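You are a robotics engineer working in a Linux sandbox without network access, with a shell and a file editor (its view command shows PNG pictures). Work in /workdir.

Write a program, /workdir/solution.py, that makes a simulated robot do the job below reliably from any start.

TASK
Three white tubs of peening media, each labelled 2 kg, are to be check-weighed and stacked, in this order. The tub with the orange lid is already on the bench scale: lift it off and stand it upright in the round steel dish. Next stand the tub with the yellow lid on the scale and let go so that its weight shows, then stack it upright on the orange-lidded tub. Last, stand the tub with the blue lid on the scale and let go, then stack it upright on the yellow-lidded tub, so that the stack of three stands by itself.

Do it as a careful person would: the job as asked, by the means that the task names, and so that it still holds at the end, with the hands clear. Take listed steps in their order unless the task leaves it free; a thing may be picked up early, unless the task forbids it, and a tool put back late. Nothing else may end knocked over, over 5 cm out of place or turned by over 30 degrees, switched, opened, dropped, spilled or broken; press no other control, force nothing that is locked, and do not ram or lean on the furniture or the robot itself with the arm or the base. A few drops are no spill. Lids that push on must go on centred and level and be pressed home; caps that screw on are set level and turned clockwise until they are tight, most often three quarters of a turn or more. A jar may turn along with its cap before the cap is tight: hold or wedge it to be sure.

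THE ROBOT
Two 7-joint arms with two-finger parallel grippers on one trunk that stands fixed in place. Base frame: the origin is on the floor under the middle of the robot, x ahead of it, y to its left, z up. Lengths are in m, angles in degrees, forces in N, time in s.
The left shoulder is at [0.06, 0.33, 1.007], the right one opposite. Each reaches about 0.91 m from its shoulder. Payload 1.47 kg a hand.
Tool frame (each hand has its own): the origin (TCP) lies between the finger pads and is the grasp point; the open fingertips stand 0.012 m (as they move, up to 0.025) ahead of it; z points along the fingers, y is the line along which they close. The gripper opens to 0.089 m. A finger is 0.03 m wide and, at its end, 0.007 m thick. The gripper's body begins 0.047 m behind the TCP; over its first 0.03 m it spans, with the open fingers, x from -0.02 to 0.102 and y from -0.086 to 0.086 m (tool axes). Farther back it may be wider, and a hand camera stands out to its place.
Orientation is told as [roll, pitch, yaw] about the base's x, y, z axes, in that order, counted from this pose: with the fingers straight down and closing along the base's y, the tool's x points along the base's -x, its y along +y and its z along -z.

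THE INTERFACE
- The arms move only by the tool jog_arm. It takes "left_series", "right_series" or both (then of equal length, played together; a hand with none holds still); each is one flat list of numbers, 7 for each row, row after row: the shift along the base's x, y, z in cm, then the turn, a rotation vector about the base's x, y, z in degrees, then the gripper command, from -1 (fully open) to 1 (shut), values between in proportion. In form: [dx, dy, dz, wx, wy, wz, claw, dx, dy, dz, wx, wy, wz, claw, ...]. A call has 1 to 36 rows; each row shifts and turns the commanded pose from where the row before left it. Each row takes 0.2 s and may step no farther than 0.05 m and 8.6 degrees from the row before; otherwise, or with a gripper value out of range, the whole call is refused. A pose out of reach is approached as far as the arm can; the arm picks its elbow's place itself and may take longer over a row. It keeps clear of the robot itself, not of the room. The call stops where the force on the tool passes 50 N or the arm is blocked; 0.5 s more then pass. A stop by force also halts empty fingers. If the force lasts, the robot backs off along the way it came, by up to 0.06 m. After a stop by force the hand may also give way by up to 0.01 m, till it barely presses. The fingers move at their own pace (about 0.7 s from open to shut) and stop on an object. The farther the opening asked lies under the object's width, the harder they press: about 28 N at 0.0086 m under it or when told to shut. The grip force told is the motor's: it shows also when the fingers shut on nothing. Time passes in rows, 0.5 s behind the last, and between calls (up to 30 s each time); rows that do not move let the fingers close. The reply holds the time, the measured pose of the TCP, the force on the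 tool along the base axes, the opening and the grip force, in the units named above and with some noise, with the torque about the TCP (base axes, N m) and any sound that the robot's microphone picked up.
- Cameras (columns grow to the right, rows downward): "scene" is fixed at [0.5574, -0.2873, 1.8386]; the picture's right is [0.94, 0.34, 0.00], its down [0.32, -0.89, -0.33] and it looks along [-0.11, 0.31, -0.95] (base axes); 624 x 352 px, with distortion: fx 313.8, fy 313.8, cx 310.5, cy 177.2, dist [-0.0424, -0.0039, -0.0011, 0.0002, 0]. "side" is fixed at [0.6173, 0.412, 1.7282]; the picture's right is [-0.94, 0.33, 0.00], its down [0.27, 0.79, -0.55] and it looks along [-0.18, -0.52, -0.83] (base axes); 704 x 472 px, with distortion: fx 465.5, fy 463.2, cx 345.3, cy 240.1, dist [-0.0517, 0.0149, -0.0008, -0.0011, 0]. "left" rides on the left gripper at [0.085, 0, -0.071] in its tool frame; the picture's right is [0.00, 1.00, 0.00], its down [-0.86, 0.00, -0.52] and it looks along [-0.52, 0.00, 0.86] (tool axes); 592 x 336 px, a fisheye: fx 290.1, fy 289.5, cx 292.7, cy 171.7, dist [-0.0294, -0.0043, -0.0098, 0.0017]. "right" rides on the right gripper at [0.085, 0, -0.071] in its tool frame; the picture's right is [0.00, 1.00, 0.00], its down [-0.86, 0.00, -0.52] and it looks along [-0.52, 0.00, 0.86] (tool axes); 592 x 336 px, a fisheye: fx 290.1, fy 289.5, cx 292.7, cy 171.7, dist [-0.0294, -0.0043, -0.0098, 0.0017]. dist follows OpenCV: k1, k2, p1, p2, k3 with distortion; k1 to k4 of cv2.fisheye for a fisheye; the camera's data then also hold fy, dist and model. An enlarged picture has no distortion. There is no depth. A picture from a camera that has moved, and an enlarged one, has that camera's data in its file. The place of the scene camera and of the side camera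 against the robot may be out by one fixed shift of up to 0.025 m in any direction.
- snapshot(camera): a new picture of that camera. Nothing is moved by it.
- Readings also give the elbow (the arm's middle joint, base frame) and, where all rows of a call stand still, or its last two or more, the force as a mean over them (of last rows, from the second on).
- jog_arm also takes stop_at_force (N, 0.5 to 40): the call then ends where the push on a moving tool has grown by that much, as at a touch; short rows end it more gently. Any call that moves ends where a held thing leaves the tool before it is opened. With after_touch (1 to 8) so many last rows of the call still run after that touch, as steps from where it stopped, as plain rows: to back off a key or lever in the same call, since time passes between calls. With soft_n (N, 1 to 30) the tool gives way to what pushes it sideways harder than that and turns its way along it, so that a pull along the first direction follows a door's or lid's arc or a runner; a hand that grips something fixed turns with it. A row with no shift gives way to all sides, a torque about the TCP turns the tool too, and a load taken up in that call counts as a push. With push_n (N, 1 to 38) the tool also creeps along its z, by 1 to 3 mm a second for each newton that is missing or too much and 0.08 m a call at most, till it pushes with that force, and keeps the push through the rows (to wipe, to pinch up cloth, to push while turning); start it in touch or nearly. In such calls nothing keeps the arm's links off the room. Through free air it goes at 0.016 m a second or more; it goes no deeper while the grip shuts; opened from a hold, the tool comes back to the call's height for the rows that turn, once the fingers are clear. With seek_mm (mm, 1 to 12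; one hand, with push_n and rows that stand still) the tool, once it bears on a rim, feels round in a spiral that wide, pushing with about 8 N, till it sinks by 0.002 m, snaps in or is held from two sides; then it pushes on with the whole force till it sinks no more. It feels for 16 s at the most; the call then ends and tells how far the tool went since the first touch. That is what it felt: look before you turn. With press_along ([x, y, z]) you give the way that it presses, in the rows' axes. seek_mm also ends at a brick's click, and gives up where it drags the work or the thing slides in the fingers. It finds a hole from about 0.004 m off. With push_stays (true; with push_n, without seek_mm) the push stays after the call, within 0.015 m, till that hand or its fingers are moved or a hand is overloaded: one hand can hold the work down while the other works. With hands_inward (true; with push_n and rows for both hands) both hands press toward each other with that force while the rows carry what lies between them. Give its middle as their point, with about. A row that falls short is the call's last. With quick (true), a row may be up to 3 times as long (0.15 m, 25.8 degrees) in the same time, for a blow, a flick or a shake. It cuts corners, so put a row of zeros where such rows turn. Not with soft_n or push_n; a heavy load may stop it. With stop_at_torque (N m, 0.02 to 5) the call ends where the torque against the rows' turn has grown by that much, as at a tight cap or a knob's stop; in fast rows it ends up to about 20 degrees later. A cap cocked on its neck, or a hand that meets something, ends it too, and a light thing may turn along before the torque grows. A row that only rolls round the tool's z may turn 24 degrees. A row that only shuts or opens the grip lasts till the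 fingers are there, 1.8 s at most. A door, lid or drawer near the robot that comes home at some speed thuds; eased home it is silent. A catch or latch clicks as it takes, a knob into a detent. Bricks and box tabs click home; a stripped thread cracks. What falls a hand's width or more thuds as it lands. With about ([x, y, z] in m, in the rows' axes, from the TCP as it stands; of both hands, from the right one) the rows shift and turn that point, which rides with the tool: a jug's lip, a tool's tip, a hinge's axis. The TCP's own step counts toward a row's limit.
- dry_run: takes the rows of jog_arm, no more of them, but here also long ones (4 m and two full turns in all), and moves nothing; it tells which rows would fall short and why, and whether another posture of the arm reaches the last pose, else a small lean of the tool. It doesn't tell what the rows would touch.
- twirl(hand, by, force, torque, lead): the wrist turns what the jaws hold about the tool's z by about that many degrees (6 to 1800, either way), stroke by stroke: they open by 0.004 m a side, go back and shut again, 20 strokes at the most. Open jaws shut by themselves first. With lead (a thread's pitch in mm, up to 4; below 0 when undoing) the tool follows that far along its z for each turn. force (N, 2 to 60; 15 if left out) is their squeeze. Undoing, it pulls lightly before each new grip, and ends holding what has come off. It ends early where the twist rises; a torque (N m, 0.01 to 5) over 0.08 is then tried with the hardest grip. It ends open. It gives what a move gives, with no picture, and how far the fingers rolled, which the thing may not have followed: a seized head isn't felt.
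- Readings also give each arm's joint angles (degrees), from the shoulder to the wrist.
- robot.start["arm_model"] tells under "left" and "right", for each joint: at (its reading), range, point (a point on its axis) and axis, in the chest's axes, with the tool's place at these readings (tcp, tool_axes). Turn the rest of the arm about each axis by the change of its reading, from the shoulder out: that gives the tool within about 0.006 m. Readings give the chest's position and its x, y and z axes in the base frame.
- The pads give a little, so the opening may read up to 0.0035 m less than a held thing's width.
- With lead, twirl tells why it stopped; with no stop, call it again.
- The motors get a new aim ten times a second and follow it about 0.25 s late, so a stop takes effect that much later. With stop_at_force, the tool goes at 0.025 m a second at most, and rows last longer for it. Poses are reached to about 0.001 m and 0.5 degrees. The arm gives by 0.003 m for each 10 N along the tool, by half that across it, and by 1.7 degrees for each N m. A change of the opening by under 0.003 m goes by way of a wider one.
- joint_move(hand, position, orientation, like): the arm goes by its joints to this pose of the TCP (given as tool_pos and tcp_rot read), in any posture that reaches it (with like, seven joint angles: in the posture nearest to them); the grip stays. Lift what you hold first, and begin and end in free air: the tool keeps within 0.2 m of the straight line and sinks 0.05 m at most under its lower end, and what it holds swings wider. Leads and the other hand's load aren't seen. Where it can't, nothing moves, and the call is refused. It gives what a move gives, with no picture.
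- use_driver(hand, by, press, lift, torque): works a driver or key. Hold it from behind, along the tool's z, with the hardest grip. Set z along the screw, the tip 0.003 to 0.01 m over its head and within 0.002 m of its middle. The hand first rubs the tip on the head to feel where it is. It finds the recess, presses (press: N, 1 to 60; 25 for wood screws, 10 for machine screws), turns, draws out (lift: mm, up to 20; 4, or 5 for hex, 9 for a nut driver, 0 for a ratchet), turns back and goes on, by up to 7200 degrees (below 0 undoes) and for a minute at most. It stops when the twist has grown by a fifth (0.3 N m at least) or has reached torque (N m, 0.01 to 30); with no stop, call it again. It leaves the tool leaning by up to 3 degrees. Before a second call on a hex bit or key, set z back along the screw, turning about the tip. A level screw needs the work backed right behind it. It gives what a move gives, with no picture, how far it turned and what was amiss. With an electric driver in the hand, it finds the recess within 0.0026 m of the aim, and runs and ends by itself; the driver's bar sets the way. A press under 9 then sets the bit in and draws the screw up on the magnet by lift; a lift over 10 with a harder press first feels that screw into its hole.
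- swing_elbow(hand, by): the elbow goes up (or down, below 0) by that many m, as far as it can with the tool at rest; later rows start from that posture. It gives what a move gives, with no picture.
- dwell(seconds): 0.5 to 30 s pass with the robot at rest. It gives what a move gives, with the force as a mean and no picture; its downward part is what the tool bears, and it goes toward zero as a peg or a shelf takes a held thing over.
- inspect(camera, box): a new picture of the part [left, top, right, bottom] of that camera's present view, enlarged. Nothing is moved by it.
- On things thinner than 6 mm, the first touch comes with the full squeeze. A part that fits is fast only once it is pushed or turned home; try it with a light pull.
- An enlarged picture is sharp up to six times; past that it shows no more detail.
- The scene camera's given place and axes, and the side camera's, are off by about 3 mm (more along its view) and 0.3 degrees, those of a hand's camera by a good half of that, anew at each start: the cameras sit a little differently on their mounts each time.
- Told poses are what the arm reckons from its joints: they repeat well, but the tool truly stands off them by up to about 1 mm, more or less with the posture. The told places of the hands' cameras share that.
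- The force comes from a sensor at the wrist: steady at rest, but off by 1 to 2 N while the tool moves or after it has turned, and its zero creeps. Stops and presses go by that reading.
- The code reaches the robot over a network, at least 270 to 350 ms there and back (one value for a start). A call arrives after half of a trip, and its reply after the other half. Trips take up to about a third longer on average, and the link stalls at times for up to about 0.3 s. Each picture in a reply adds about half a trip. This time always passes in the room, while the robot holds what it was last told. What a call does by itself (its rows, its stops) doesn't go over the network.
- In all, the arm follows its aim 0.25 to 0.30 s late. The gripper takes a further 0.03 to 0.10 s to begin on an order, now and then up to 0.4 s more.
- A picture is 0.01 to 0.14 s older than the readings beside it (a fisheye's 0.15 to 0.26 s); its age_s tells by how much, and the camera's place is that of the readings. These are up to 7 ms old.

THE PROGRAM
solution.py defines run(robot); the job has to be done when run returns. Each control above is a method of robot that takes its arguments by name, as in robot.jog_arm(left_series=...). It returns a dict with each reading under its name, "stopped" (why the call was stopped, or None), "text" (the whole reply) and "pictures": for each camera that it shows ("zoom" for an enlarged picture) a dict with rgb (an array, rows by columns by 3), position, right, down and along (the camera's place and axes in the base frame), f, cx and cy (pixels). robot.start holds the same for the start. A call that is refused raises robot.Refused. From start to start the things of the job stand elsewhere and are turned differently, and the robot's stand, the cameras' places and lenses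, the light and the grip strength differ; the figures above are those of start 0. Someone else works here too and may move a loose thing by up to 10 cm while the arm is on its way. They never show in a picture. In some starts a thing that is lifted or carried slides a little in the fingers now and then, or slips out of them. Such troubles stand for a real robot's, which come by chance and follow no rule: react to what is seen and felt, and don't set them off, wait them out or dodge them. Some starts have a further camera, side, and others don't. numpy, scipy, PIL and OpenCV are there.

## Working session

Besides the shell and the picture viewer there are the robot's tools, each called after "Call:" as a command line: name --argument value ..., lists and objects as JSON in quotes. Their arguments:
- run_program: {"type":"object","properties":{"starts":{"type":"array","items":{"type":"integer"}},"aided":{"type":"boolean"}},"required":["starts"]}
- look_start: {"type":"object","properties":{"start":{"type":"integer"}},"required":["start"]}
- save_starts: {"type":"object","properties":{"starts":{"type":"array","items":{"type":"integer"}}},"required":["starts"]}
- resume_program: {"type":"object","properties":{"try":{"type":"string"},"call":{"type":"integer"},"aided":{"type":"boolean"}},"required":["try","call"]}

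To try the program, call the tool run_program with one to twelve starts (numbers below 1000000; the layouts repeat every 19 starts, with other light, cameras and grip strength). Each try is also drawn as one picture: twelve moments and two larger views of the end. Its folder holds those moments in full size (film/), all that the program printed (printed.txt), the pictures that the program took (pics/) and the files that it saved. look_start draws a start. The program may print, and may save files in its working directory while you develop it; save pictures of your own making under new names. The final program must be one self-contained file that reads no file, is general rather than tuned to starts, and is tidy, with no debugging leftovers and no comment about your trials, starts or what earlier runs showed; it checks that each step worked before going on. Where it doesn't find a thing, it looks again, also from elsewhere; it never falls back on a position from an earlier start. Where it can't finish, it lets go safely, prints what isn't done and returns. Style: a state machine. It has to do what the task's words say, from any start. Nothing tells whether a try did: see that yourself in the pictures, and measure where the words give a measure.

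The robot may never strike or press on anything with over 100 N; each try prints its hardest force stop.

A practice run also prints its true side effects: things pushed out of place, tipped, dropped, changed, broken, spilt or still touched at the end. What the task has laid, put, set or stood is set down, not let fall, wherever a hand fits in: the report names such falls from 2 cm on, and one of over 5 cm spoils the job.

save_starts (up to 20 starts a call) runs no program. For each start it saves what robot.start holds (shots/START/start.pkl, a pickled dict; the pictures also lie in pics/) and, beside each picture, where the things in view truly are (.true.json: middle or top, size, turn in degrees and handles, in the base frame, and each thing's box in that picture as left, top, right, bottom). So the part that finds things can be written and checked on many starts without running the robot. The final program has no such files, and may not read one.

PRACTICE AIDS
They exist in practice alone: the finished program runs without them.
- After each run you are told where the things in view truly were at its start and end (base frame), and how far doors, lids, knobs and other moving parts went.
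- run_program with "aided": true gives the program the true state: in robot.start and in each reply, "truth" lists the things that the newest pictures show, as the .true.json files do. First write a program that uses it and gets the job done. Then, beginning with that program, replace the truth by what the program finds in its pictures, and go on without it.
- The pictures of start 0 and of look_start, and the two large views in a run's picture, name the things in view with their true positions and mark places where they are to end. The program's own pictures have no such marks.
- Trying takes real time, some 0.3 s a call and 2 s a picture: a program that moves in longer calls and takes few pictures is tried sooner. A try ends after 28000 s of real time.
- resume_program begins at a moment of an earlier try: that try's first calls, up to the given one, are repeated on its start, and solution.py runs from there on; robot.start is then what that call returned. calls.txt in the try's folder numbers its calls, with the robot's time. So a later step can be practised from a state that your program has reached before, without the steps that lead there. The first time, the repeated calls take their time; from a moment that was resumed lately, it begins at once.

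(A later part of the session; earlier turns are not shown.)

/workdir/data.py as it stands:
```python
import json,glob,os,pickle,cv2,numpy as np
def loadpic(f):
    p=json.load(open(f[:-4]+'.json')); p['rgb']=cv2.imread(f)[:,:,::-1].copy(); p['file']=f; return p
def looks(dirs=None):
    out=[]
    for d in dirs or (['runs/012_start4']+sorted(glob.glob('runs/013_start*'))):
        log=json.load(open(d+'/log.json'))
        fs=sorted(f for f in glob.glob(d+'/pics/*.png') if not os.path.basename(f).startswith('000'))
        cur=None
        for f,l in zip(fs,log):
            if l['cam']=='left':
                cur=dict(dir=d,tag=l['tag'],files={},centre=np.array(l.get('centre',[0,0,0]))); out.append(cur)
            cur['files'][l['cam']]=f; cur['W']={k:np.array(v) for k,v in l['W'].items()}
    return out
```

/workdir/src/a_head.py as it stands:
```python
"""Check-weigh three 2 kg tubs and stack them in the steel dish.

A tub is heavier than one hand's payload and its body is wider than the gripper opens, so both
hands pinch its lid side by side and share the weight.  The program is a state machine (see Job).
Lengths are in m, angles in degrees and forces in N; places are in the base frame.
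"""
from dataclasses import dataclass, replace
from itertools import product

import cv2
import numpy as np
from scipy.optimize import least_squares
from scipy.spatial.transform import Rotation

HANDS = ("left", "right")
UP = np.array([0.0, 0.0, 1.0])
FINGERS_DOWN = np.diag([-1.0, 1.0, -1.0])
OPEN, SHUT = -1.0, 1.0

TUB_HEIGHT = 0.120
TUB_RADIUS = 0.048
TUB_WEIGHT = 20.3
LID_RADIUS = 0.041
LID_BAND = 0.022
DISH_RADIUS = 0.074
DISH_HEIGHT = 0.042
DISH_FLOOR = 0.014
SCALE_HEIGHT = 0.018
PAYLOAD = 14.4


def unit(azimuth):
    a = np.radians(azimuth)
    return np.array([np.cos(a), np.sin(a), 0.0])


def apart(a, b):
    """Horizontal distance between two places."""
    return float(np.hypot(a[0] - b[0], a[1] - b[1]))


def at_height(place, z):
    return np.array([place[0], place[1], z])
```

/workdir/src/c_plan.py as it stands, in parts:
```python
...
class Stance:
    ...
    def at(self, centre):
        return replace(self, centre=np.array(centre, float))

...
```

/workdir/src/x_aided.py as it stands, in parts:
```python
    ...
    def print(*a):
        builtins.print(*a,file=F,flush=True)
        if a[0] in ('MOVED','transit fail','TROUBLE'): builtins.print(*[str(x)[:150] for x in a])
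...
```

```bash
cd /workdir && cat > src/b_see.py <<'E'


# ---------------------------------------------------------------------------------------------
# Seeing: the lids by their colour and outline, the dish and the scale by their edges
# ---------------------------------------------------------------------------------------------

LID_HUES = {"orange": (5, 27), "yellow": (34, 58), "blue": (206, 232)}
WORKSPACE = np.array([[0.28, -0.60, 0.80], [0.85, 0.60, 1.35]])


class View:
    """A picture of a hand's fisheye camera."""

    def __init__(self, picture):
        self.position = np.array(picture["position"], float)
        self.axes = np.array([picture["right"], picture["down"], picture["along"]], float)
        self.matrix = np.array([[picture["f"], 0, picture["cx"]], [0, picture["fy"], picture["cy"]], [0, 0, 1]])
        self.dist = np.array(picture["dist"], float)
        rgb = cv2.GaussianBlur(np.asarray(picture["rgb"], np.float32) / 255, (0, 0), 0.8)
        _, saturation, value = cv2.split(cv2.cvtColor(rgb, cv2.COLOR_RGB2HSV))
        greys = rgb[(saturation < 0.4) & (value > 0.2) & (value < 0.9)]
        self.rgb = rgb / np.median(greys / greys.mean(axis=1, keepdims=True), axis=0)
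        self.hsv = cv2.cvtColor(self.rgb, cv2.COLOR_RGB2HSV)

    def pixels(self, points):
        local = (points - self.position) @ self.axes.T
        out = np.hypot(local[..., 0], local[..., 1]) + 1e-12
        angle = np.arctan2(out, local[..., 2])
        bent = angle * np.polyval([*self.dist[::-1], 1], angle ** 2)
        pixels = local[..., :2] * (bent / out)[..., None] * self.matrix.diagonal()[:2] + self.matrix[:2, 2]
        return np.where(angle[..., None] < 1.03, pixels, -100.0).astype(np.float32)

    def rays(self, pixels):
        flat = cv2.fisheye.undistortPoints(np.array(pixels, float)[None], self.matrix, self.dist)[0]
        rays = np.column_stack([flat, np.ones(len(flat))]) @ self.axes
        return rays / np.linalg.norm(rays, axis=1, keepdims=True)

    def sample(self, image, points):
        """An image's values at a grid of points in space; nan where they are out of view."""
        return cv2.remap(image.astype(np.float32), self.pixels(points), None, cv2.INTER_LINEAR,
                         borderValue=(np.nan,) * 3)

    def mask(self, colour):
        hue, saturation, value = cv2.split(self.hsv)
        low, high = LID_HUES[colour]
        mask = (hue > low) & (hue < high) & (saturation > 0.36) & (value > 0.12)
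        return cv2.morphologyEx(mask.astype(np.uint8), cv2.MORPH_OPEN, np.ones((3, 3), np.uint8))

    def outlines(self, colour):
        """The rays along the outline of each patch of a lid's colour."""
        mask = self.mask(colour)
        found = []
        for contour in cv2.findContours(mask, cv2.RETR_EXTERNAL, cv2.CHAIN_APPROX_NONE)[0]:
            points = contour[:, 0]
            points = points[np.all((points > 1) & (points < np.array(mask.shape[::-1]) - 2), axis=1)]
            if len(points) > 50 and cv2.contourArea(contour) > 300:
                rays = self.rays(points[::1 + len(points) // 150])
                found += [rays] if rays[:, 2].max() < -0.2 else []
        return found


def lid_misses(lid, eye, rays):
    """Where each ray passes nearest to the axis of a lid, counted from that axis."""
    slope = rays[:, :2] / -rays[:, 2:]
    start = eye[:2] + slope * (eye[2] - lid[2] + LID_EDGE) - lid[:2]
    depth = np.clip(-np.sum(start * slope, axis=1) / (np.sum(slope ** 2, axis=1) + 1e-9), 0, LID_BAND - LID_EDGE)
    return start + slope * depth[:, None]


def fit_lid(guess, sightings):
    def residuals(lid):
        return np.concatenate([np.linalg.norm(lid_misses(lid, *s), axis=1) for s in sightings]) - LID_RADIUS

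    for scale in (0.004, 0.001):
        guess = least_squares(residuals, guess, loss="cauchy", f_scale=scale, x_scale=0.01, max_nfev=30).x
    return guess


def lid_support(lid, view, rays, colour):
    """The share of a lid's rim that an outline follows; 0 if the patch is not such a lid."""
    misses = lid_misses(lid, view.position, rays)
    off = np.linalg.norm(misses, axis=1) - LID_RADIUS
    slack = 0.001 + 0.005 * np.linalg.norm(lid - view.position)
    on_rim = misses[np.abs(off) < slack]
    share = len(np.unique(np.degrees(np.arctan2(on_rim[:, 1], on_rim[:, 0])) // 15)) / 24
    top = lid + np.array([[r * LID_RADIUS * unit(a) for a in range(0, 360, 15)] for r in (0.2, 0.45, 0.65, 0.85)])
    filled = np.mean(view.sample(view.mask(colour), top) > 0.5)
    return share if filled > 0.9 * share - 0.1 and np.mean(off > 3 * slack) < 0.2 else 0.0


def find_lid(views, colour):
    """The middle of the top of an upright tub's lid, or None."""
    patches = [(view, rays) for view in views for rays in view.outlines(colour)]
    best, most = None, 0.62
    for view, rays in patches:
        aim = rays.mean(axis=0) / np.linalg.norm(rays.mean(axis=0))
        size = np.percentile(np.arccos(np.clip(rays @ aim, -1, 1)), 75)
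        lid = fit_lid(view.position + aim * LID_RADIUS / np.tan(size), [(view.position, rays)])
        if np.all((lid > WORKSPACE[0]) & (lid < WORKSPACE[1])):
            support = lid_support(lid, view, rays, colour)
            best, most = (lid, support) if support > most else (best, most)
    if best is None:
        return None
    near = [(view.position, rays[np.linalg.norm(lid_misses(best, view.position, rays), axis=1) < 1.3 * LID_RADIUS])
            for view, rays in patches]
    return fit_lid(best, near)
E
sed -i 's/^LID_BAND = 0.022/LID_BAND = 0.022\nLID_EDGE = 0.002/' src/a_head.py
cat > p2.py <<'E'
exec(open('src/a_head.py').read()+open('src/b_see.py').read())
from data import *
import time
L=looks()
np.set_printoptions(precision=1,suppress=True,linewidth=150)
res={}; t0=time.time()
for l in L:
    V=[View(loadpic(l['files'][c])) for c in ('left','right')]
    t=l['tag'].split()
    for k in LID_HUES:
        p=find_lid(V,k)
        main = t[-1]==k
        key=(t[0],k if main or t[0]=='survey' else 'other')
        e=(p-l['W'][k])*1000 if p is not None else np.full(3,np.nan)
        res.setdefault(key,[]).append(e)
        if np.abs(e).max()>15 or (main and p is None and t[0] in ('src','grip','after','dest')): print(l['files']['left'],l['tag'],k,e)
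print(time.time()-t0)
for k,e in sorted(res.items()):
    e=np.array(e); ok=~np.isnan(e[:,0])
    if ok.any(): print(k,ok.sum(),len(e),'mean',e[ok].mean(0),'sd',e[ok].std(0),'max',np.abs(e[ok]).max(0))
    else: print(k,0,len(e))
E
python3 p2.py
```

```text
runs/012_start4/pics/002_left.png survey yellow [  7.1  15.5 -11.5]
runs/012_start4/pics/002_left.png survey blue [ 11.5 -18.5 -17.8]
runs/012_start4/pics/043_left.png src yellow blue [116.  498.5 -13.1]
runs/012_start4/pics/129_left.png dest yellow blue [  0.6 -16.4 -21.7]
runs/013_start0/pics/038_left.png over dish yellow [  3.   11.5 -15.4]
runs/013_start0/pics/144_left.png dest yellow blue [  2.4 -17.4 -20. ]
runs/013_start0/pics/175_left.png end blue [16.4 10.5 -8.7]
runs/013_start3/pics/077_left.png over scale blue [ 11.6 -50.1 -41.6]
runs/013_start3/pics/159_left.png dest yellow blue [  0.3 -17.  -19. ]
runs/013_start5/pics/073_left.png over scale blue [ 15.6 -73.8 -64.7]
runs/013_start5/pics/149_left.png dest yellow blue [  1.9 -19.8 -21.3]
runs/013_start6/pics/167_left.png dest yellow blue [  2.3 -19.2 -24.7]
runs/013_start7/pics/072_left.png over scale blue [ 13.5 -35.  -29.8]
runs/013_start7/pics/152_left.png dest yellow blue [  1.7 -14.6 -17.8]
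runs/013_start8/pics/074_left.png over scale blue [ 14.2 -49.4 -42.4]
32.07755160331726
('after', 'blue') 12 12 mean [ 1.1 -0.1 -0.1] sd [1.3 1.2 1.1] max [3.  2.2 1.7]
('after', 'orange') 9 9 mean [0.5 0.1 1.2] sd [0.9 1.1 1.3] max [2.2 1.9 4.1]
('after', 'other') 8 74 mean [ 1.9 -5.5 -1.5] sd [1.3 4.2 3.2] max [ 4.3 12.3  7.3]
('after', 'yellow') 16 16 mean [ 0.6 -0.1  1.2] sd [1.2 0.9 0.9] max [2.6 2.  2.6]
('dest', 'orange') 8 8 mean [ 0.6 -0.   5.7] sd [1.1 0.9 0.9] max [2.3 2.  7. ]
('dest', 'other') 24 100 mean [ 1.6 -8.1 -6.4] sd [1.  6.2 8.8] max [ 4.  19.8 24.7]
('dest', 'yellow') 6 6 mean [ 1.3 -0.2  1.7] sd [1.1 1.1 0.6] max [3.1 2.  2.5]
('end', 'other') 5 18 mean [ 6.8  2.5 -0.4] sd [5.6 4.2 4.6] max [16.4 10.5  8.7]
('grip', 'blue') 12 12 mean [ 0.5 -0.  -0. ] sd [1.4 1.1 0.8] max [2.6 1.7 1.2]
('grip', 'orange') 9 9 mean [ 0.6 -0.1  0.8] sd [0.7 1.  0.8] max [1.8 2.  1.9]
('grip', 'other') 0 76
('grip', 'yellow') 17 17 mean [ 1.  -0.   0.9] sd [0.8 0.9 0.8] max [2.2 2.1 2.3]
('mid', 'orange') 8 8 mean [-0.8  7.5 -6. ] sd [2.  1.3 2. ] max [ 3.8  9.2 10.6]
('mid', 'other') 53 97 mean [ 1.3 -1.1 -1.2] sd [1.4 2.9 2.7] max [5.  9.  8.6]
('mid', 'yellow') 0 6
('over', 'orange') 0 8
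('over', 'other') 43 97 mean [ 2.1 -4.1 -5. ] sd [ 3.9 16.2 13.6] max [15.6 73.8 64.7]
('over', 'yellow') 0 6
('src', 'blue') 12 12 mean [0.8 0.1 0.6] sd [1.4 1.  0.9] max [2.8 1.7 1.8]
('src', 'orange') 9 9 mean [ 0.4 -0.3  1.2] sd [0.9 1.1 1. ] max [2.  2.2 2.7]
('src', 'other') 2 76 mean [ 57.8 250.   -3.6] sd [ 58.1 248.5   9.5] max [116.  498.5  13.1]
('src', 'yellow') 17 17 mean [ 0.7 -0.4  1.5] sd [1.2 1.  0.9] max [2.4 2.7 3.1]
('survey', 'blue') 4 9 mean [ 5.2 -8.2 -4.9] sd [3.7 6.1 7.7] max [11.5 18.5 17.8]
('survey', 'orange') 9 9 mean [ 0.7 -0.3  3.1] sd [1.1 1.1 2.3] max [2.8 2.3 6.2]
('survey', 'yellow') 9 9 mean [ 2.2  5.8 -2. ] sd [3.1 4.7 6.1] max [ 7.1 15.5 11.5]
```

```bash
cd /workdir && cat > p3.py <<'E'
exec(open('src/a_head.py').read()+open('src/b_see.py').read())
from data import *
L={l['files']['left']:l for l in looks()}
tiles=[]
for f,c,k,off in [('runs/012_start4/pics/002_left.png','left','blue',0),('runs/012_start4/pics/002_left.png','right','yellow',0),('runs/012_start4/pics/043_left.png','right','blue',[.116,.4985,-.013]),('runs/012_start4/pics/043_left.png','left','blue',[.116,.4985,-.013]),('runs/013_start3/pics/077_left.png','left','blue',0),('runs/013_start3/pics/159_left.png','left','blue',0),('runs/013_start3/pics/088_left.png','left','orange',0),('runs/013_start3/pics/188_left.png','left','blue',0)]:
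    l=L[f]; p=loadpic(l['files'][c]); v=View(p); w=l['W'][k]+off
    u=v.pixels(w); S=4; h=55 if 'orange'!=k else 85
    S=220/h
    M=np.array([[S,0,220-S*u[0]],[0,S,220-S*u[1]]])
    im=cv2.warpAffine(p['rgb'][:,:,::-1].copy(),M,(440,440),flags=cv2.INTER_CUBIC)
    m=cv2.warpAffine(v.mask(k)*255,M,(440,440))
    cv2.drawContours(im,cv2.findContours((m>127).astype(np.uint8),cv2.RETR_LIST,cv2.CHAIN_APPROX_NONE)[0],-1,(0,255,0),1)
    for d in (0.002,0.022):
        for q in v.pixels(w-d*UP+np.array([LID_RADIUS*unit(a) for a in range(0,360,8)])):
            cv2.circle(im,tuple((M@[*q,1]).round().astype(int)),1,(255,0,255),-1)
    tiles.append(im)
cv2.imwrite('/tmp/m1.png',np.vstack([np.hstack(tiles[:4]),np.hstack(tiles[4:])]))
E
python3 p3.py
```

```text
(no output)
```

View /tmp/m1.png

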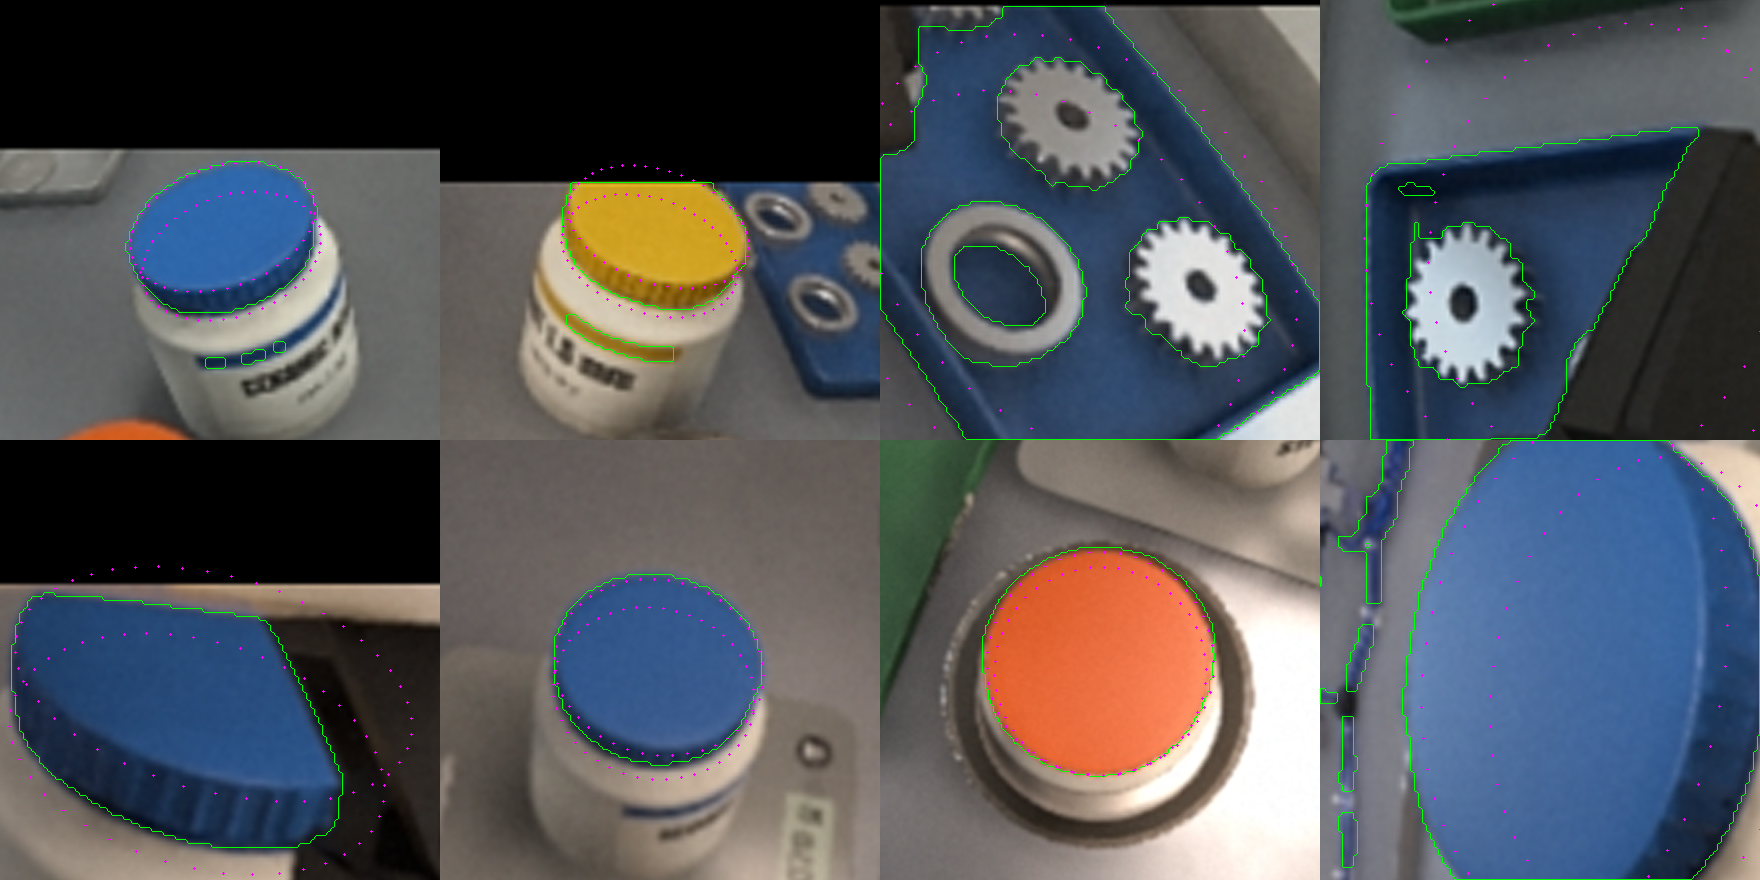

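```bash
cd /workdir && python3 - <<'E'
s=open('src/b_see.py').read()
s=s.replace("""        mask = (hue > low) & (hue < high) & (saturation > 0.36) & (value > 0.12)
""","""        chroma = saturation * value * ((hue > low) & (hue < high) & (saturation > 0.33) & (value > 0.12))
        mask = chroma > 0.4 * cv2.dilate(chroma, np.ones((5, 5), np.uint8))
""")
open('src/b_see.py','w').write(s)
E
cat > p4.py <<'E'
exec(open('src/a_head.py').read()+open('src/b_see.py').read())
from data import *
S=[]
for l in looks():
    if l['tag'].split()[0] in('mid','over'): continue
    for c in ('left','right'):
        v=View(loadpic(l['files'][c]))
        for k in LID_HUES:
            for rays in v.outlines(k):
                off=np.linalg.norm(lid_misses(l['W'][k],v.position,rays),axis=1)-LID_RADIUS
                if np.mean(np.abs(off)<0.004)>0.9: S.append((l['W'][k],v.position,rays,k))
print(len(S))
def res(p,S=S):
    global LID_EDGE,LID_BAND
    LID_EDGE,LID_BAND=p[:2]
    return np.concatenate([np.linalg.norm(lid_misses(w,e,r),axis=1)-p[2]-p[3]*np.linalg.norm(w-e) for w,e,r,k in S])
print(least_squares(res,[0.002,0.02,0.041,0],loss='cauchy',f_scale=0.002,x_scale=0.001).x)
for k in LID_HUES: print(k,least_squares(res,[0.002,0.02,0.041,0],args=([s for s in S if s[3]==k],),loss='cauchy',f_scale=0.002,x_scale=0.001).x)
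E
python3 p4.py
```

```text
266
[-0.00035151  0.01974801  0.04022865  0.00015493]
orange [7.94695685e-05 2.00882115e-02 4.04071314e-02 7.08772412e-04]
yellow [-0.00019569  0.01959848  0.04047665 -0.00104522]
blue [-0.00110501  0.02083719  0.03987894 -0.00071424]
```

```bash
cd /workdir && python3 - <<'E'
s=open('src/b_see.py').read()
s=s.replace("(eye[2] - lid[2] + LID_EDGE)","(eye[2] - lid[2])").replace("LID_BAND - LID_EDGE","LID_BAND")
open('src/b_see.py','w').write(s)
s=open('src/a_head.py').read()
s=s.replace("LID_RADIUS = 0.041\nLID_BAND = 0.022\nLID_EDGE = 0.002","LID_RADIUS = 0.0404\nLID_BAND = 0.020")
open('src/a_head.py','w').write(s)
E
cat > p5.py <<'E'
exec(open('src/a_head.py').read()+open('src/b_see.py').read())
from data import *
L=looks()
def plan(v,c,z,half,res):
    g=np.arange(-half,half,res)
    P=np.stack(np.broadcast_arrays(c[0]-g[:,None],c[1]-g[None],z),-1)
    return np.nan_to_num(v.sample(v.rgb,P))
rows=[]
for tag,key,dz,half in (('dest dish','dish',0,.1),('dest dish','dish',-.028,.1),('survey','dish',0,.1),('dest scale','scale',0,.14),('survey','scale',0,.14),('after orange','dish',0,.1)):
    ims=[plan(View(loadpic(l['files'][c])),l['W'][key],l['W'][key][2]+dz,half,half/140)[:280,:280] for l in L if l['tag']==tag for c in ('left','right')]
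    rows.append(np.hstack([np.mean(ims,0)]+[ims[i] for i in (0,3,6,11,14)]))
cv2.imwrite('/tmp/m1.png',np.clip(np.vstack(rows)[:,:,::-1]*255,0,255))
E
python3 p5.py
```

```text
[ WARN:0@5.109] global loadsave.cpp:1063 imwrite_ Unsupported depth image for selected encoder is fallbacked to CV_8U.
```

View /tmp/m1.png

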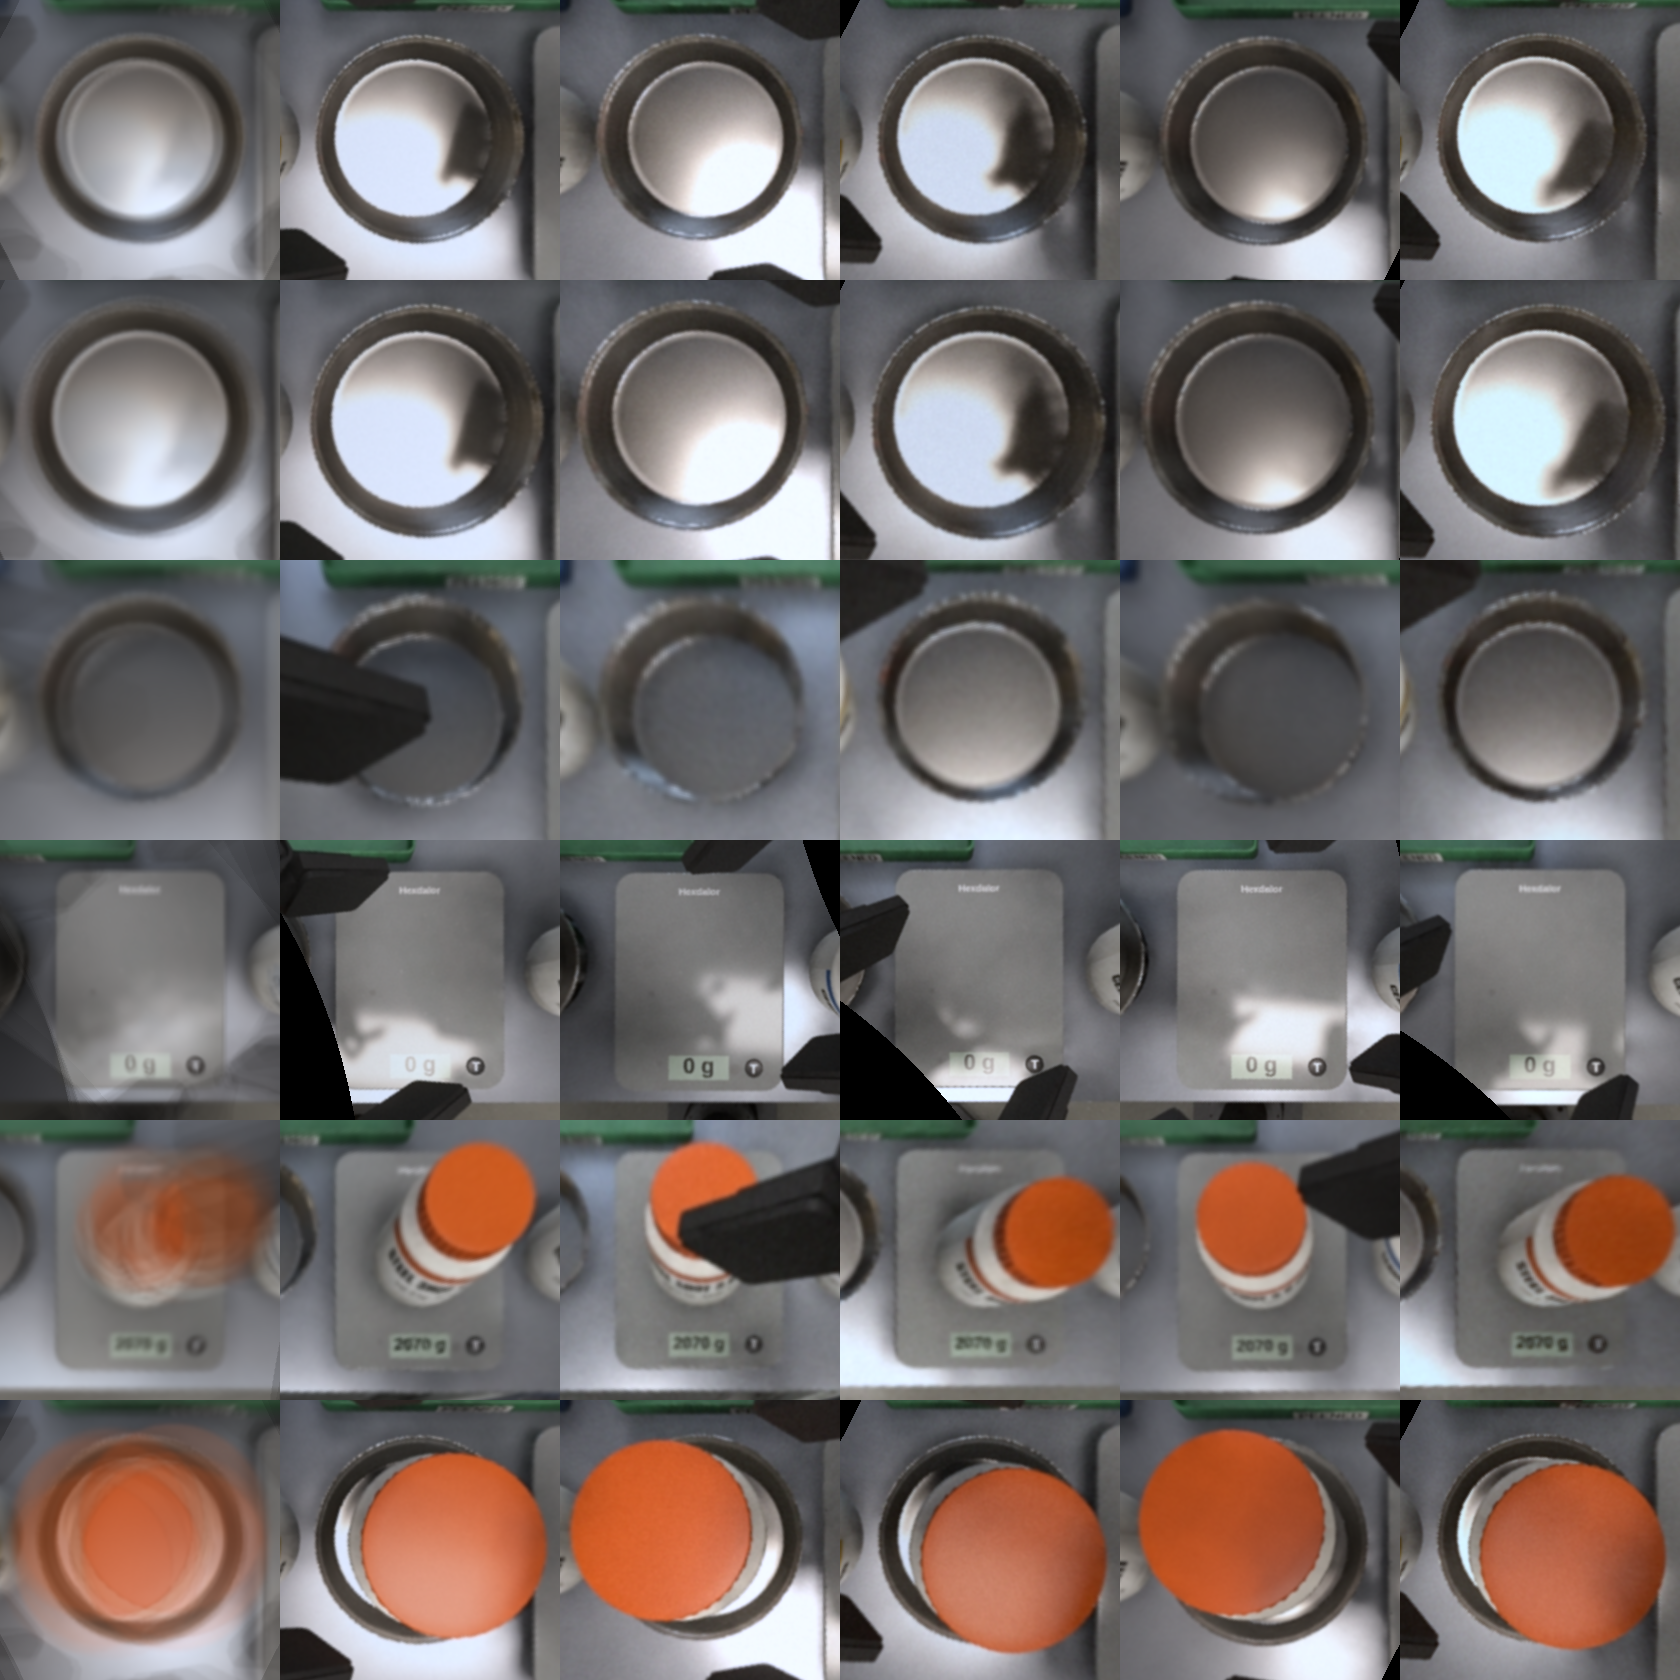

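```bash
cd /workdir && cat > src/b_shape.py <<'E'


def circle(x, y, radius):
    """Points along an edge and the edge's normals there, as complex numbers."""
    normals = np.exp(1j * np.arange(0, 2 * np.pi, 0.001 / radius))
    return np.array([x + 1j * y + radius * normals, normals])


def rectangle(x, y, depth, width, corner):
    sides = [(normal * (out + 1j * along) + x + 1j * y, normal)
             for normals, out, half in (((1, -1), depth / 2, width / 2), ((1j, -1j), width / 2, depth / 2))
             for normal in normals for along in np.arange(corner - half, half - corner, 0.001)]
    return np.array(sides).T


# A shape's edges, each with its depth under the shape's top and its weight, and the turns to try.
SHAPES = {
    "dish": ([(circle(0, 0, DISH_RADIUS), 0.0, 0.5), (circle(0, 0, 0.062), DISH_HEIGHT - DISH_FLOOR, 0.5)], [0]),
    "scale": ([(rectangle(0, 0, 0.218, 0.168, 0.012), 0.0, 0.5), (rectangle(-0.086, 0, 0.025, 0.06, 0.001), 0.0, 0.3),
               (circle(-0.086, -0.056, 0.009), 0.0, 0.2)], range(-39, 40, 3)),
}
CELL = 0.002


def edge_map(views, xs, ys, z):
    """The edges seen in a level plane: twice their direction as a complex number, 1 long where clear."""
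    grid = np.stack(np.broadcast_arrays(xs[:, None], ys[None], z), axis=-1)
    fields = []
    for view in views:
        plan = cv2.GaussianBlur(view.sample(np.log(view.rgb + 0.05), grid), (5, 5), 0.9)
        slope_x, slope_y = np.gradient(plan, axis=(0, 1))
        slope = slope_x + 1j * slope_y
        fields.append(np.sum(slope ** 2, axis=2) / (np.sum(np.abs(slope) ** 2, axis=2) + 0.03 ** 2))
    return np.nansum(fields, axis=0) / np.maximum(np.sum(~np.isnan(fields), axis=0), 1)


def find_shape(views, name, height, near=None):
    """The middle of a shape's top, how well the shape fits there (0 to 1) and its turn."""
    edges, turns = SHAPES[name]
    low, high = WORKSPACE if near is None else (near - 0.15, near + 0.15)
    reach = int(0.14 / CELL)
    xs, ys = (np.arange(low[i] - reach * CELL, high[i] + reach * CELL, CELL) for i in (0, 1))
    maps = {depth: edge_map(views, xs, ys, height - depth) for depth in {edge[1] for edge in edges}}
    best = None
    for turn in turns:
        score = 0
        for depth, field in maps.items():
            kernel = np.zeros((2 * reach + 1,) * 2, complex)
            for edge, _, weight in (edge for edge in edges if edge[1] == depth):
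                points, normals = edge * np.exp(1j * np.radians(turn))
                cells = np.rint(np.array([points.real, points.imag]) / CELL).astype(int) + reach
                np.add.at(kernel, tuple(cells), normals ** 2 * weight / len(points))
            score = score + sum(cv2.filter2D(part(field).astype(np.float32), -1, part(kernel).astype(np.float32))
                                for part in (np.real, np.imag))
        score = score[reach:-reach, reach:-reach]
        if best is None or score.max() > best[1]:
            row, column = np.nonzero(score > 0.93 * score.max()) if score.max() > 0 else ([0], [0])
            peak = np.unravel_index(score.argmax(), score.shape)
            close = np.hypot(row - peak[0], column - peak[1]) < 4
            best = np.array([xs[reach + row[close]].mean(), ys[reach + column[close]].mean(), height]), score.max(), turn
    return best
E
cat > p6.py <<'E'
exec(open('src/a_head.py').read()+open('src/b_see.py').read()+open('src/b_shape.py').read())
from data import *
import time,sys
L=looks()
np.set_printoptions(precision=1,suppress=True,linewidth=150)
k=sys.argv[1]
res={}; t0=time.time()
for l in L:
    V=[View(loadpic(l['files'][c])) for c in ('left','right')]
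    p,s,turn=find_shape(V,k,l['W'][k][2],None if l['tag']=='survey' else l['W'][k]+[0.031,-0.0213,0])
    res.setdefault(l['tag'],[]).append([*((p-l['W'][k])[:2]*1000),s,turn])
print(time.time()-t0)
for t,e in sorted(res.items()):
    e=np.array(e); ok=np.abs(e[:,:2]).max(1)<8
    print(t.ljust(13),ok.sum(),len(e),*(('mean',e[ok,:2].mean(0),'max',np.abs(e[ok,:2]).max(0),'score %.2f-%.2f'%(e[ok,2].min(),e[ok,2].max()),'turn',np.abs(e[ok,3]).max()) if ok.any() else ()),'false %.2f'%e[~ok,2].max() if (~ok).any() else '')
E
(python3 p6.py dish > /tmp/d.txt &  python3 p6.py scale > /tmp/s.txt; wait); cat /tmp/d.txt /tmp/s.txt
```

```text
34.46858549118042
after blue    6 12 mean [0.3 0. ] max [3.  1.9] score 0.24-0.31 turn 0.0 false 0.43
after orange  9 9 mean [-0.4 -0.3] max [1.7 2.3] score 0.53-0.60 turn 0.0 
after yellow  8 16 mean [-1.  -0.3] max [3.  2.7] score 0.31-0.36 turn 0.0 false 0.41
dest dish     9 9 mean [ 0.1 -0. ] max [1.9 2.3] score 0.84-0.90 turn 0.0 
dest orange   8 8 mean [-1.   0.1] max [2.8 1.7] score 0.76-0.82 turn 0.0 
dest scale    1 15 mean [1. 1.] max [1. 1.] score 0.38-0.38 turn 0.0 false 0.44
dest yellow   6 6 mean [ 0.5 -0. ] max [2.3 2.1] score 0.45-0.49 turn 0.0 
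end           6 6 mean [ 2.4 -0.5] max [6.2 3. ] score 0.32-0.42 turn 0.0 
grip blue     0 12 false 0.45
grip orange   4 9 mean [-2.2 -2.9] max [3.8 6.5] score 0.33-0.50 turn 0.0 false 0.44
grip yellow   1 17 mean [-8.  -5.3] max [8.  5.3] score 0.37-0.37 turn 0.0 false 0.45
mid dish      5 9 mean [-1.5  3.4] max [4.3 7. ] score 0.40-0.52 turn 0.0 false 0.47
mid orange    0 8 false 0.61
mid scale     0 14 false 0.43
mid yellow    0 6 false 0.37
over dish     0 9 false 0.37
over orange   0 8 false 0.29
over scale    0 14 false 0.43
over yellow   2 6 mean [1.4 0.6] max [1.8 0.7] score 0.19-0.21 turn 0.0 false 0.24
src blue      0 12 false 0.44
src orange    8 9 mean [-1.2  1. ] max [3.  7.3] score 0.44-0.56 turn 0.0 false 0.43
src yellow    2 17 mean [ 2.4 -0.9] max [3.3 2.9] score 0.34-0.43 turn 0.0 false 0.45
survey        9 9 mean [ 0.7 -0.1] max [6.  3.3] score 0.53-0.79 turn 0.0 
101.88848757743835
after blue    12 12 mean [0.3 0.4] max [3.  2.9] score 0.34-0.58 turn 3.0 
after orange  9 9 mean [ 1.2 -0.2] max [3.  2.7] score 0.42-0.63 turn 0.0 
after yellow  16 16 mean [ 0.8 -0.2] max [3.  2.3] score 0.50-0.63 turn 0.0 
dest dish     9 9 mean [ 1.3 -0.2] max [3.  2.3] score 0.44-0.50 turn 0.0 
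dest orange   8 8 mean [ 1.9 -0.8] max [3.  2.9] score 0.49-0.63 turn 0.0 
dest scale    15 15 mean [0. 0.] max [3.  2.3] score 0.57-0.68 turn 0.0 
dest yellow   6 6 mean [0.4 1.2] max [3.  3.7] score 0.47-0.56 turn 3.0 
end           6 6 mean [ 0.9 -0.3] max [3.  2.3] score 0.59-0.66 turn 0.0 
grip blue     8 12 mean [0.2 0.4] max [3.  2.7] score 0.36-0.61 turn 0.0 false 0.38
grip orange   8 9 mean [ 0.1 -0.1] max [2.3 1.3] score 0.31-0.43 turn 0.0 false 0.35
grip yellow   8 17 mean [ 0.5 -0.1] max [2.  2.1] score 0.34-0.42 turn 0.0 false 0.38
mid dish      4 9 mean [-1.1 -0.5] max [2.  2.3] score 0.29-0.35 turn 0.0 false 0.29
mid orange    3 8 mean [-1.1  0.1] max [4. 2.] score 0.22-0.27 turn 0.0 false 0.23
mid scale     13 14 mean [1.  0.2] max [3.  4.3] score 0.37-0.60 turn 3.0 false 0.38
mid yellow    0 6 false 0.28
over dish     9 9 mean [ 1.1 -0.7] max [2.  3.3] score 0.52-0.59 turn 0.0 
over orange   3 8 mean [ 1.9 -1.2] max [4.  4.1] score 0.36-0.61 turn 0.0 false 0.38
over scale    9 14 mean [0.6 0. ] max [2.  2.3] score 0.28-0.35 turn 0.0 false 0.31
over yellow   1 6 mean [0.  2.7] max [0.  2.7] score 0.34-0.34 turn 3.0 false 0.35
src blue      12 12 mean [0.1 0.5] max [3.  2.7] score 0.36-0.70 turn 0.0 
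src orange    9 9 mean [-0.4  0.3] max [2.  2.3] score 0.52-0.65 turn 0.0 
src yellow    11 17 mean [-0.1 -0.4] max [6.  4.3] score 0.36-0.61 turn 12.0 false 0.40
survey        9 9 mean [0.5 0.1] max [3. 2.] score 0.54-0.66 turn 0.0 <string>:183: RuntimeWarning: invalid value encountered in divide
<string>:183: RuntimeWarning: invalid value encountered in divide
```

```bash
cd /workdir && cut -c1-170 runs/013_start3/log.txt | sed -n '1,200p' | grep -v -E "clear|down|open" | sed 's/\[\]//; s/the force on the tool changed.*err/STOP err/' | head -70
```

```text
orange dish [120. -60.] [45. 45.] 0.0252
  shut t=26.1 [[0.0, 0.3, -0.0], [0.3, 0.2, -0.1]] [0.0769 0.0769] off [0. 0. 0.] 0  err [ 0.2 -0.5 -0.5] trim 0.0 
  lift t=28.9 [[-1.1, 0.3, -9.2], [1.6, -0.2, -11.5]] [0.0769 0.0764] off [ 0.  0. -3.] 0  err [ 0.2 -0.  -3.9] trim 0.0 
  mid t=31.3 [[-1.7, -1.5, -9.0], [1.5, 1.5, -11.6]] [0.0769 0.0764] off [0. 0. 0.] 1  err [-0.2 -0.3 -1.2] trim 0.0 
    bal t=33.0 [[-1.7, -1.7, -9.1], [1.8, 1.7, -11.6]] [0.0769 0.0764] off [0. 0. 0.] 1  err [-0.2 -0.3 -1.2] trim 0.21 
    bal t=34.7 [[-1.6, -1.7, -9.1], [1.8, 1.6, -11.6]] [0.0769 0.0764] off [0. 0. 0.] 1  err [-0.2 -0.3 -1.2] trim 0.41 
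    bal t=36.4 [[-1.7, -1.7, -9.1], [1.9, 1.6, -11.6]] [0.0769 0.0764] off [0. 0. 0.] 1  err [-0.2 -0.3 -1.2] trim 0.61 
  over t=42.3 [[0.1, -1.9, -10.7], [0.1, 2.2, -10.1]] [0.0769 0.0764] off [ 1. -1. -1.] 1  err [ 0.7 -0.8 -1.9] trim 0.61 
  touch t=47.3 [[0.2, -0.7, -7.5], [1.3, 1.5, -8.6]] [0.0769 0.0764] off [0. 0. 0.] 0 stopped in row 15 (right hand): STOP err [0. 0. 0.
  press t=49.5 [[0.4, -2.0, -5.4], [2.0, 0.6, -3.2]] [0.0769 0.0764] off [0. 0. 2.] 0  err [-0.1  0.1  2. ] trim 0.61 
yellow scale [105. -80.] [55. 35.] 0.0145
  shut t=81.2 [[-0.2, 0.0, 0.2], [2.8, 1.2, 0.5]] [0.0764 0.0769] off [0. 0. 0.] 0  err [0.3 0.3 0.9] trim 0 
  lift t=84.0 [[-2.4, 0.8, -14.0], [2.3, -1.3, -7.1]] [0.0764 0.0769] off [-1.  1. -2.] 1  err [-0.4  0.8 -1.8] trim 0 
    bal t=85.7 [[-2.4, 1.2, -14.7], [2.2, -1.4, -6.4]] [0.0764 0.0769] off [-1.  1. -2.] 1  err [-0.4  0.7 -1.9] trim -0.55 
    bal t=87.4 [[-2.6, 1.5, -13.4], [2.6, -1.4, -7.8]] [0.0764 0.0769] off [ 0.  1. -2.] 1  err [-0.3  1.2 -2. ] trim -1.22 
    bal t=89.1 [[-2.6, 1.5, -13.3], [2.6, -1.4, -7.9]] [0.0764 0.0769] off [ 0.  1. -2.] 1  err [-0.3  1.2 -2.1] trim -1.66 
    bal t=90.9 [[-3.4, 1.2, -12.6], [3.1, -1.0, -8.4]] [0.0764 0.0769] off [-1.  1. -2.] 1  err [-0.4  0.8 -1.8] trim -2.1 
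  mid t=96.5 [[-3.9, 1.1, -7.8], [3.6, -1.3, -12.7]] [0.0764 0.0769] off [-0.  0. -2.] 0  err [-0.1  0.6 -0.9] trim -2.1 
    bal t=98.2 [[-3.8, 1.2, -7.8], [3.5, -1.3, -12.6]] [0.0764 0.0769] off [-0.  0. -2.] 0  err [-0.1  0.6 -0.9] trim -1.7 
    bal t=100.0 [[-3.6, 1.5, -8.7], [3.3, -1.5, -11.7]] [0.0764 0.0769] off [-0.  0. -1.] 0  err [-0.1  0.7 -0.6] trim -1.31 
    bal t=101.7 [[-3.5, 1.4, -8.9], [3.3, -1.6, -11.4]] [0.0764 0.0769] off [-0.  0. -2.] 0  err [-0.1  0.7 -0.7] trim -1.07 
  over t=109.6 [[-3.9, 1.7, -7.9], [3.6, -2.0, -13.0]] [0.0764 0.0769] off [ 1. -1.  0.] 2  err [ 0.1  1.9 -0.9] trim -1.07 
    bal t=111.3 [[-3.5, 1.5, -8.3], [3.3, -1.9, -12.4]] [0.0764 0.0769] off [1. 0. 0.] 2  err [ 0.2  1.9 -1.3] trim -0.66 
    bal t=113.0 [[-3.4, 1.5, -8.3], [3.2, -1.9, -12.4]] [0.0764 0.0769] off [1. 0. 0.] 2  err [ 0.2  1.9 -1.4] trim -0.34 
    bal t=114.7 [[-3.5, 1.5, -8.2], [3.3, -1.9, -12.4]] [0.0764 0.0769] off [1. 0. 0.] 2  err [ 0.2  1.9 -1.4] trim -0.01 
    bal t=116.4 [[-3.8, 1.5, -8.9], [3.5, -1.8, -11.5]] [0.0764 0.0769] off [1. 0. 0.] 2  err [ 0.5  2.  -1.2] trim 0.33 
  touch t=119.8 [[-1.8, 0.2, -8.2], [2.0, -0.1, -12.3]] [0.0764 0.0769] off [ 0. -1. -2.] 0 stopped in row 8 (left hand): STOP err [0.
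  press t=122.0 [[-2.8, 2.2, -7.6], [3.2, -2.3, -9.0]] [0.076  0.0769] off [ 0. -2.  0.] 0  err [ 0.5 -1.1  1.5] trim 0.33 
yellow orange [110. -70.] [45. 45.] 0.0266
  shut t=148.5 [[-1.7, -0.9, 0.1], [1.8, -0.7, 1.6]] [0.0776 0.0764] off [-1.  0.  0.] 0  err [-0.2 -1.   0.7] trim 0 
  lift t=151.2 [[-2.9, -0.3, -8.5], [2.9, -0.3, -11.9]] [0.0776 0.0764] off [-1.  1. -1.] 1  err [0. 0. 0.] trim 0 
    bal t=152.9 [[-2.8, -0.8, -9.6], [2.9, 0.3, -10.8]] [0.0776 0.0764] off [-1.  1. -1.] 0  err [-0.6  0.4 -0.2] trim 0.27 
  mid t=156.6 [[-2.1, -0.5, -10.2], [2.2, 0.2, -10.1]] [0.0771 0.076 ] off [-0.  1.  0.] 1  err [0. 0. 0.] trim 0.27 
  over t=162.4 [[-0.3, -0.8, -13.8], [0.2, 0.4, -6.2]] [0.0771 0.076 ] off [-1.  0. -1.] 0  err [-0.6 -0.7  0.3] trim 0.27 
    bal t=164.1 [[-1.1, -1.1, -13.1], [1.1, 0.8, -7.2]] [0.0771 0.076 ] off [-1.  0. -1.] 0  err [-0.6 -0.7 -0.1] trim -0.33 
    bal t=165.8 [[-1.6, -1.2, -12.1], [1.6, 0.9, -8.4]] [0.0771 0.076 ] off [-1.  0.  0.] 0  err [-0.6 -0.7  0.5] trim -0.81 
    bal t=167.5 [[-1.5, -0.4, -11.2], [1.6, -0.1, -9.3]] [0.0771 0.076 ] off [0. 0. 0.] 0  err [-0.  -0.4  0.6] trim -1.1 
  touch t=171.0 [[-1.2, -1.2, -7.0], [1.5, 0.3, -9.0]] [0.0771 0.076 ] off [-1.  1. -1.] 0 stopped in row 8 (right hand): STOP err [0. 
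  press t=173.1 [[0.0, -2.2, -1.2], [2.0, 1.5, -5.9]] [0.0771 0.076 ] off [-1.  1.  1.] 0  err [-0.4 -0.1  1.9] trim -1.1 
blue scale [140. -45.] [45. 45.] 0.026
  shut t=201.7 [[-0.9, -1.1, -0.0], [2.3, 1.1, 0.0]] [0.0769 0.0771] off [0. 0. 0.] 0  err [-0.6  0.3 -0.1] trim 0 
  lift t=204.4 [[-1.6, -2.1, -4.8], [1.4, 2.0, -16.1]] [0.0769 0.0771] off [ 2. -1.  0.] 2  err [-0.3  0.3 -3.2] trim 0 
    bal t=206.1 [[-1.2, -2.6, -4.9], [0.9, 2.8, -15.8]] [0.0769 0.0771] off [ 2. -1. -1.] 2  err [-0.4  0.3 -3.2] trim 0.9 
    bal t=207.8 [[-1.0, -2.7, -6.7], [0.7, 2.9, -14.3]] [0.0769 0.0771] off [ 1. -1. -1.] 2  err [-0.4  0.7 -3.7] trim 1.78 
    bal t=209.5 [[-0.5, -2.8, -9.9], [0.6, 3.2, -10.4]] [0.0769 0.0771] off [ 2. -1.  1.] 2  err [ 0.3  0.9 -0.8] trim 2.38 
  mid t=212.5 [[-0.7, -3.9, -12.9], [0.4, 3.9, -7.6]] [0.0764 0.0769] off [-1.  2.  1.] 1  err [-0.1  1.3  0.2] trim 2.38 
    bal t=214.1 [[-1.1, -3.7, -12.2], [0.7, 3.6, -8.2]] [0.0764 0.0769] off [-1.  2.  1.] 1  err [-0.1  1.3  0. ] trim 1.96 
    bal t=215.8 [[-1.1, -3.6, -12.2], [0.6, 3.7, -8.2]] [0.0764 0.0769] off [-1.  2.  1.] 1  err [-0.1  1.3  0. ] trim 1.64 
    bal t=217.6 [[-1.2, -3.2, -11.0], [0.9, 3.1, -9.6]] [0.0764 0.0769] off [-1.  2.  1.] 1  err [-0.1  1.1  0.3] trim 1.32 
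  over t=222.4 [[-0.5, -3.4, -12.7], [0.3, 3.5, -7.4]] [0.0764 0.0769] off [-3.  2.  4.] 2  err [-1.   0.6  2. ] trim 1.32 
    bal t=224.1 [[-0.5, -3.5, -12.7], [0.2, 3.5, -7.4]] [0.0764 0.0769] off [-3.  2.  4.] 2  err [-1.   0.6  2. ] trim 0.9 
    bal t=225.7 [[-0.6, -3.5, -12.8], [0.2, 3.6, -7.4]] [0.0764 0.0769] off [-3.  2.  4.] 2  err [-1.   0.6  2. ] trim 0.47 
    bal t=227.5 [[0.7, -3.6, -11.9], [-0.9, 3.6, -8.5]] [0.0764 0.0769] off [-3.  2.  5.] 2  err [-1.3  0.8  2.2] trim 0.04 
    bal t=229.2 [[0.7, -3.6, -12.0], [-0.8, 3.7, -8.6]] [0.0764 0.0769] off [-3.  2.  5.] 2  err [-1.3  0.8  2.2] trim -0.24 
  touch t=232.8 [[-1.7, -0.5, -10.6], [1.7, 1.3, -9.6]] [0.0764 0.0769] off [ 0.  0. -0.] 0 stopped in row 8 (right hand): STOP err [0.
  press t=234.8 [[-3.2, 1.9, -5.6], [3.4, -1.3, -10.2]] [0.0764 0.0769] off [ 1. -2.  2.] 0  err [ 0.6 -1.1  1.7] trim -0.24 
blue yellow [140. -45.] [50. 50.] 0.0274
  shut t=268.3 [[-1.6, -0.6, 1.6], [0.8, 0.5, 1.8]] [0.0776 0.0769] off [-1.  0.  0.] 0  err [-0.7 -0.5  1. ] trim 0 
  lift t=271.1 [[1.2, -0.7, -8.2], [-0.8, 1.4, -12.2]] [0.0776 0.0769] off [-1.  0.  0.] 1  err [-0.8 -0.  -0.2] trim 0 
    bal t=273.5 [[0.9, -0.3, -8.6], [-0.5, 1.0, -11.9]] [0.0776 0.0769] off [0. 0. 0.] 1  err [-0.3 -0.2  0.2] trim 0.32 
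    bal t=275.3 [[-0.0, -1.5, -10.1], [0.4, 2.1, -10.4]] [0.0776 0.0769] off [ 0.  0. -1.] 1  err [-0.6 -0.1 -0.1] trim 0.58 
  mid t=280.4 [[-4.1, -2.8, -9.8], [4.4, 3.3, -10.6]] [0.0776 0.0769] off [ 0.  0. -1.] 0  err [-0.1 -0.3 -0.2] trim 0.58 
  over t=287.9 [[-6.5, -3.6, -11.0], [6.9, 4.0, -9.1]] [0.0771 0.0769] off [ 0. -1. -3.] 0  err [ 0.8 -1.1 -2. ] trim 0.58 
  touch t=291.4 [[-3.6, -3.7, -6.7], [3.7, 3.1, -7.8]] [0.0771 0.0769] off [-1.  1. -2.] 0 stopped in row 7 (left hand): STOP err [0. 
  press t=293.5 [[-7.4, -3.9, -3.7], [7.5, 4.9, -3.2]] [0.0771 0.0769] off [-1. -0.  0.] 0  err [-0.4 -0.7  1.7] trim 0.58 
```

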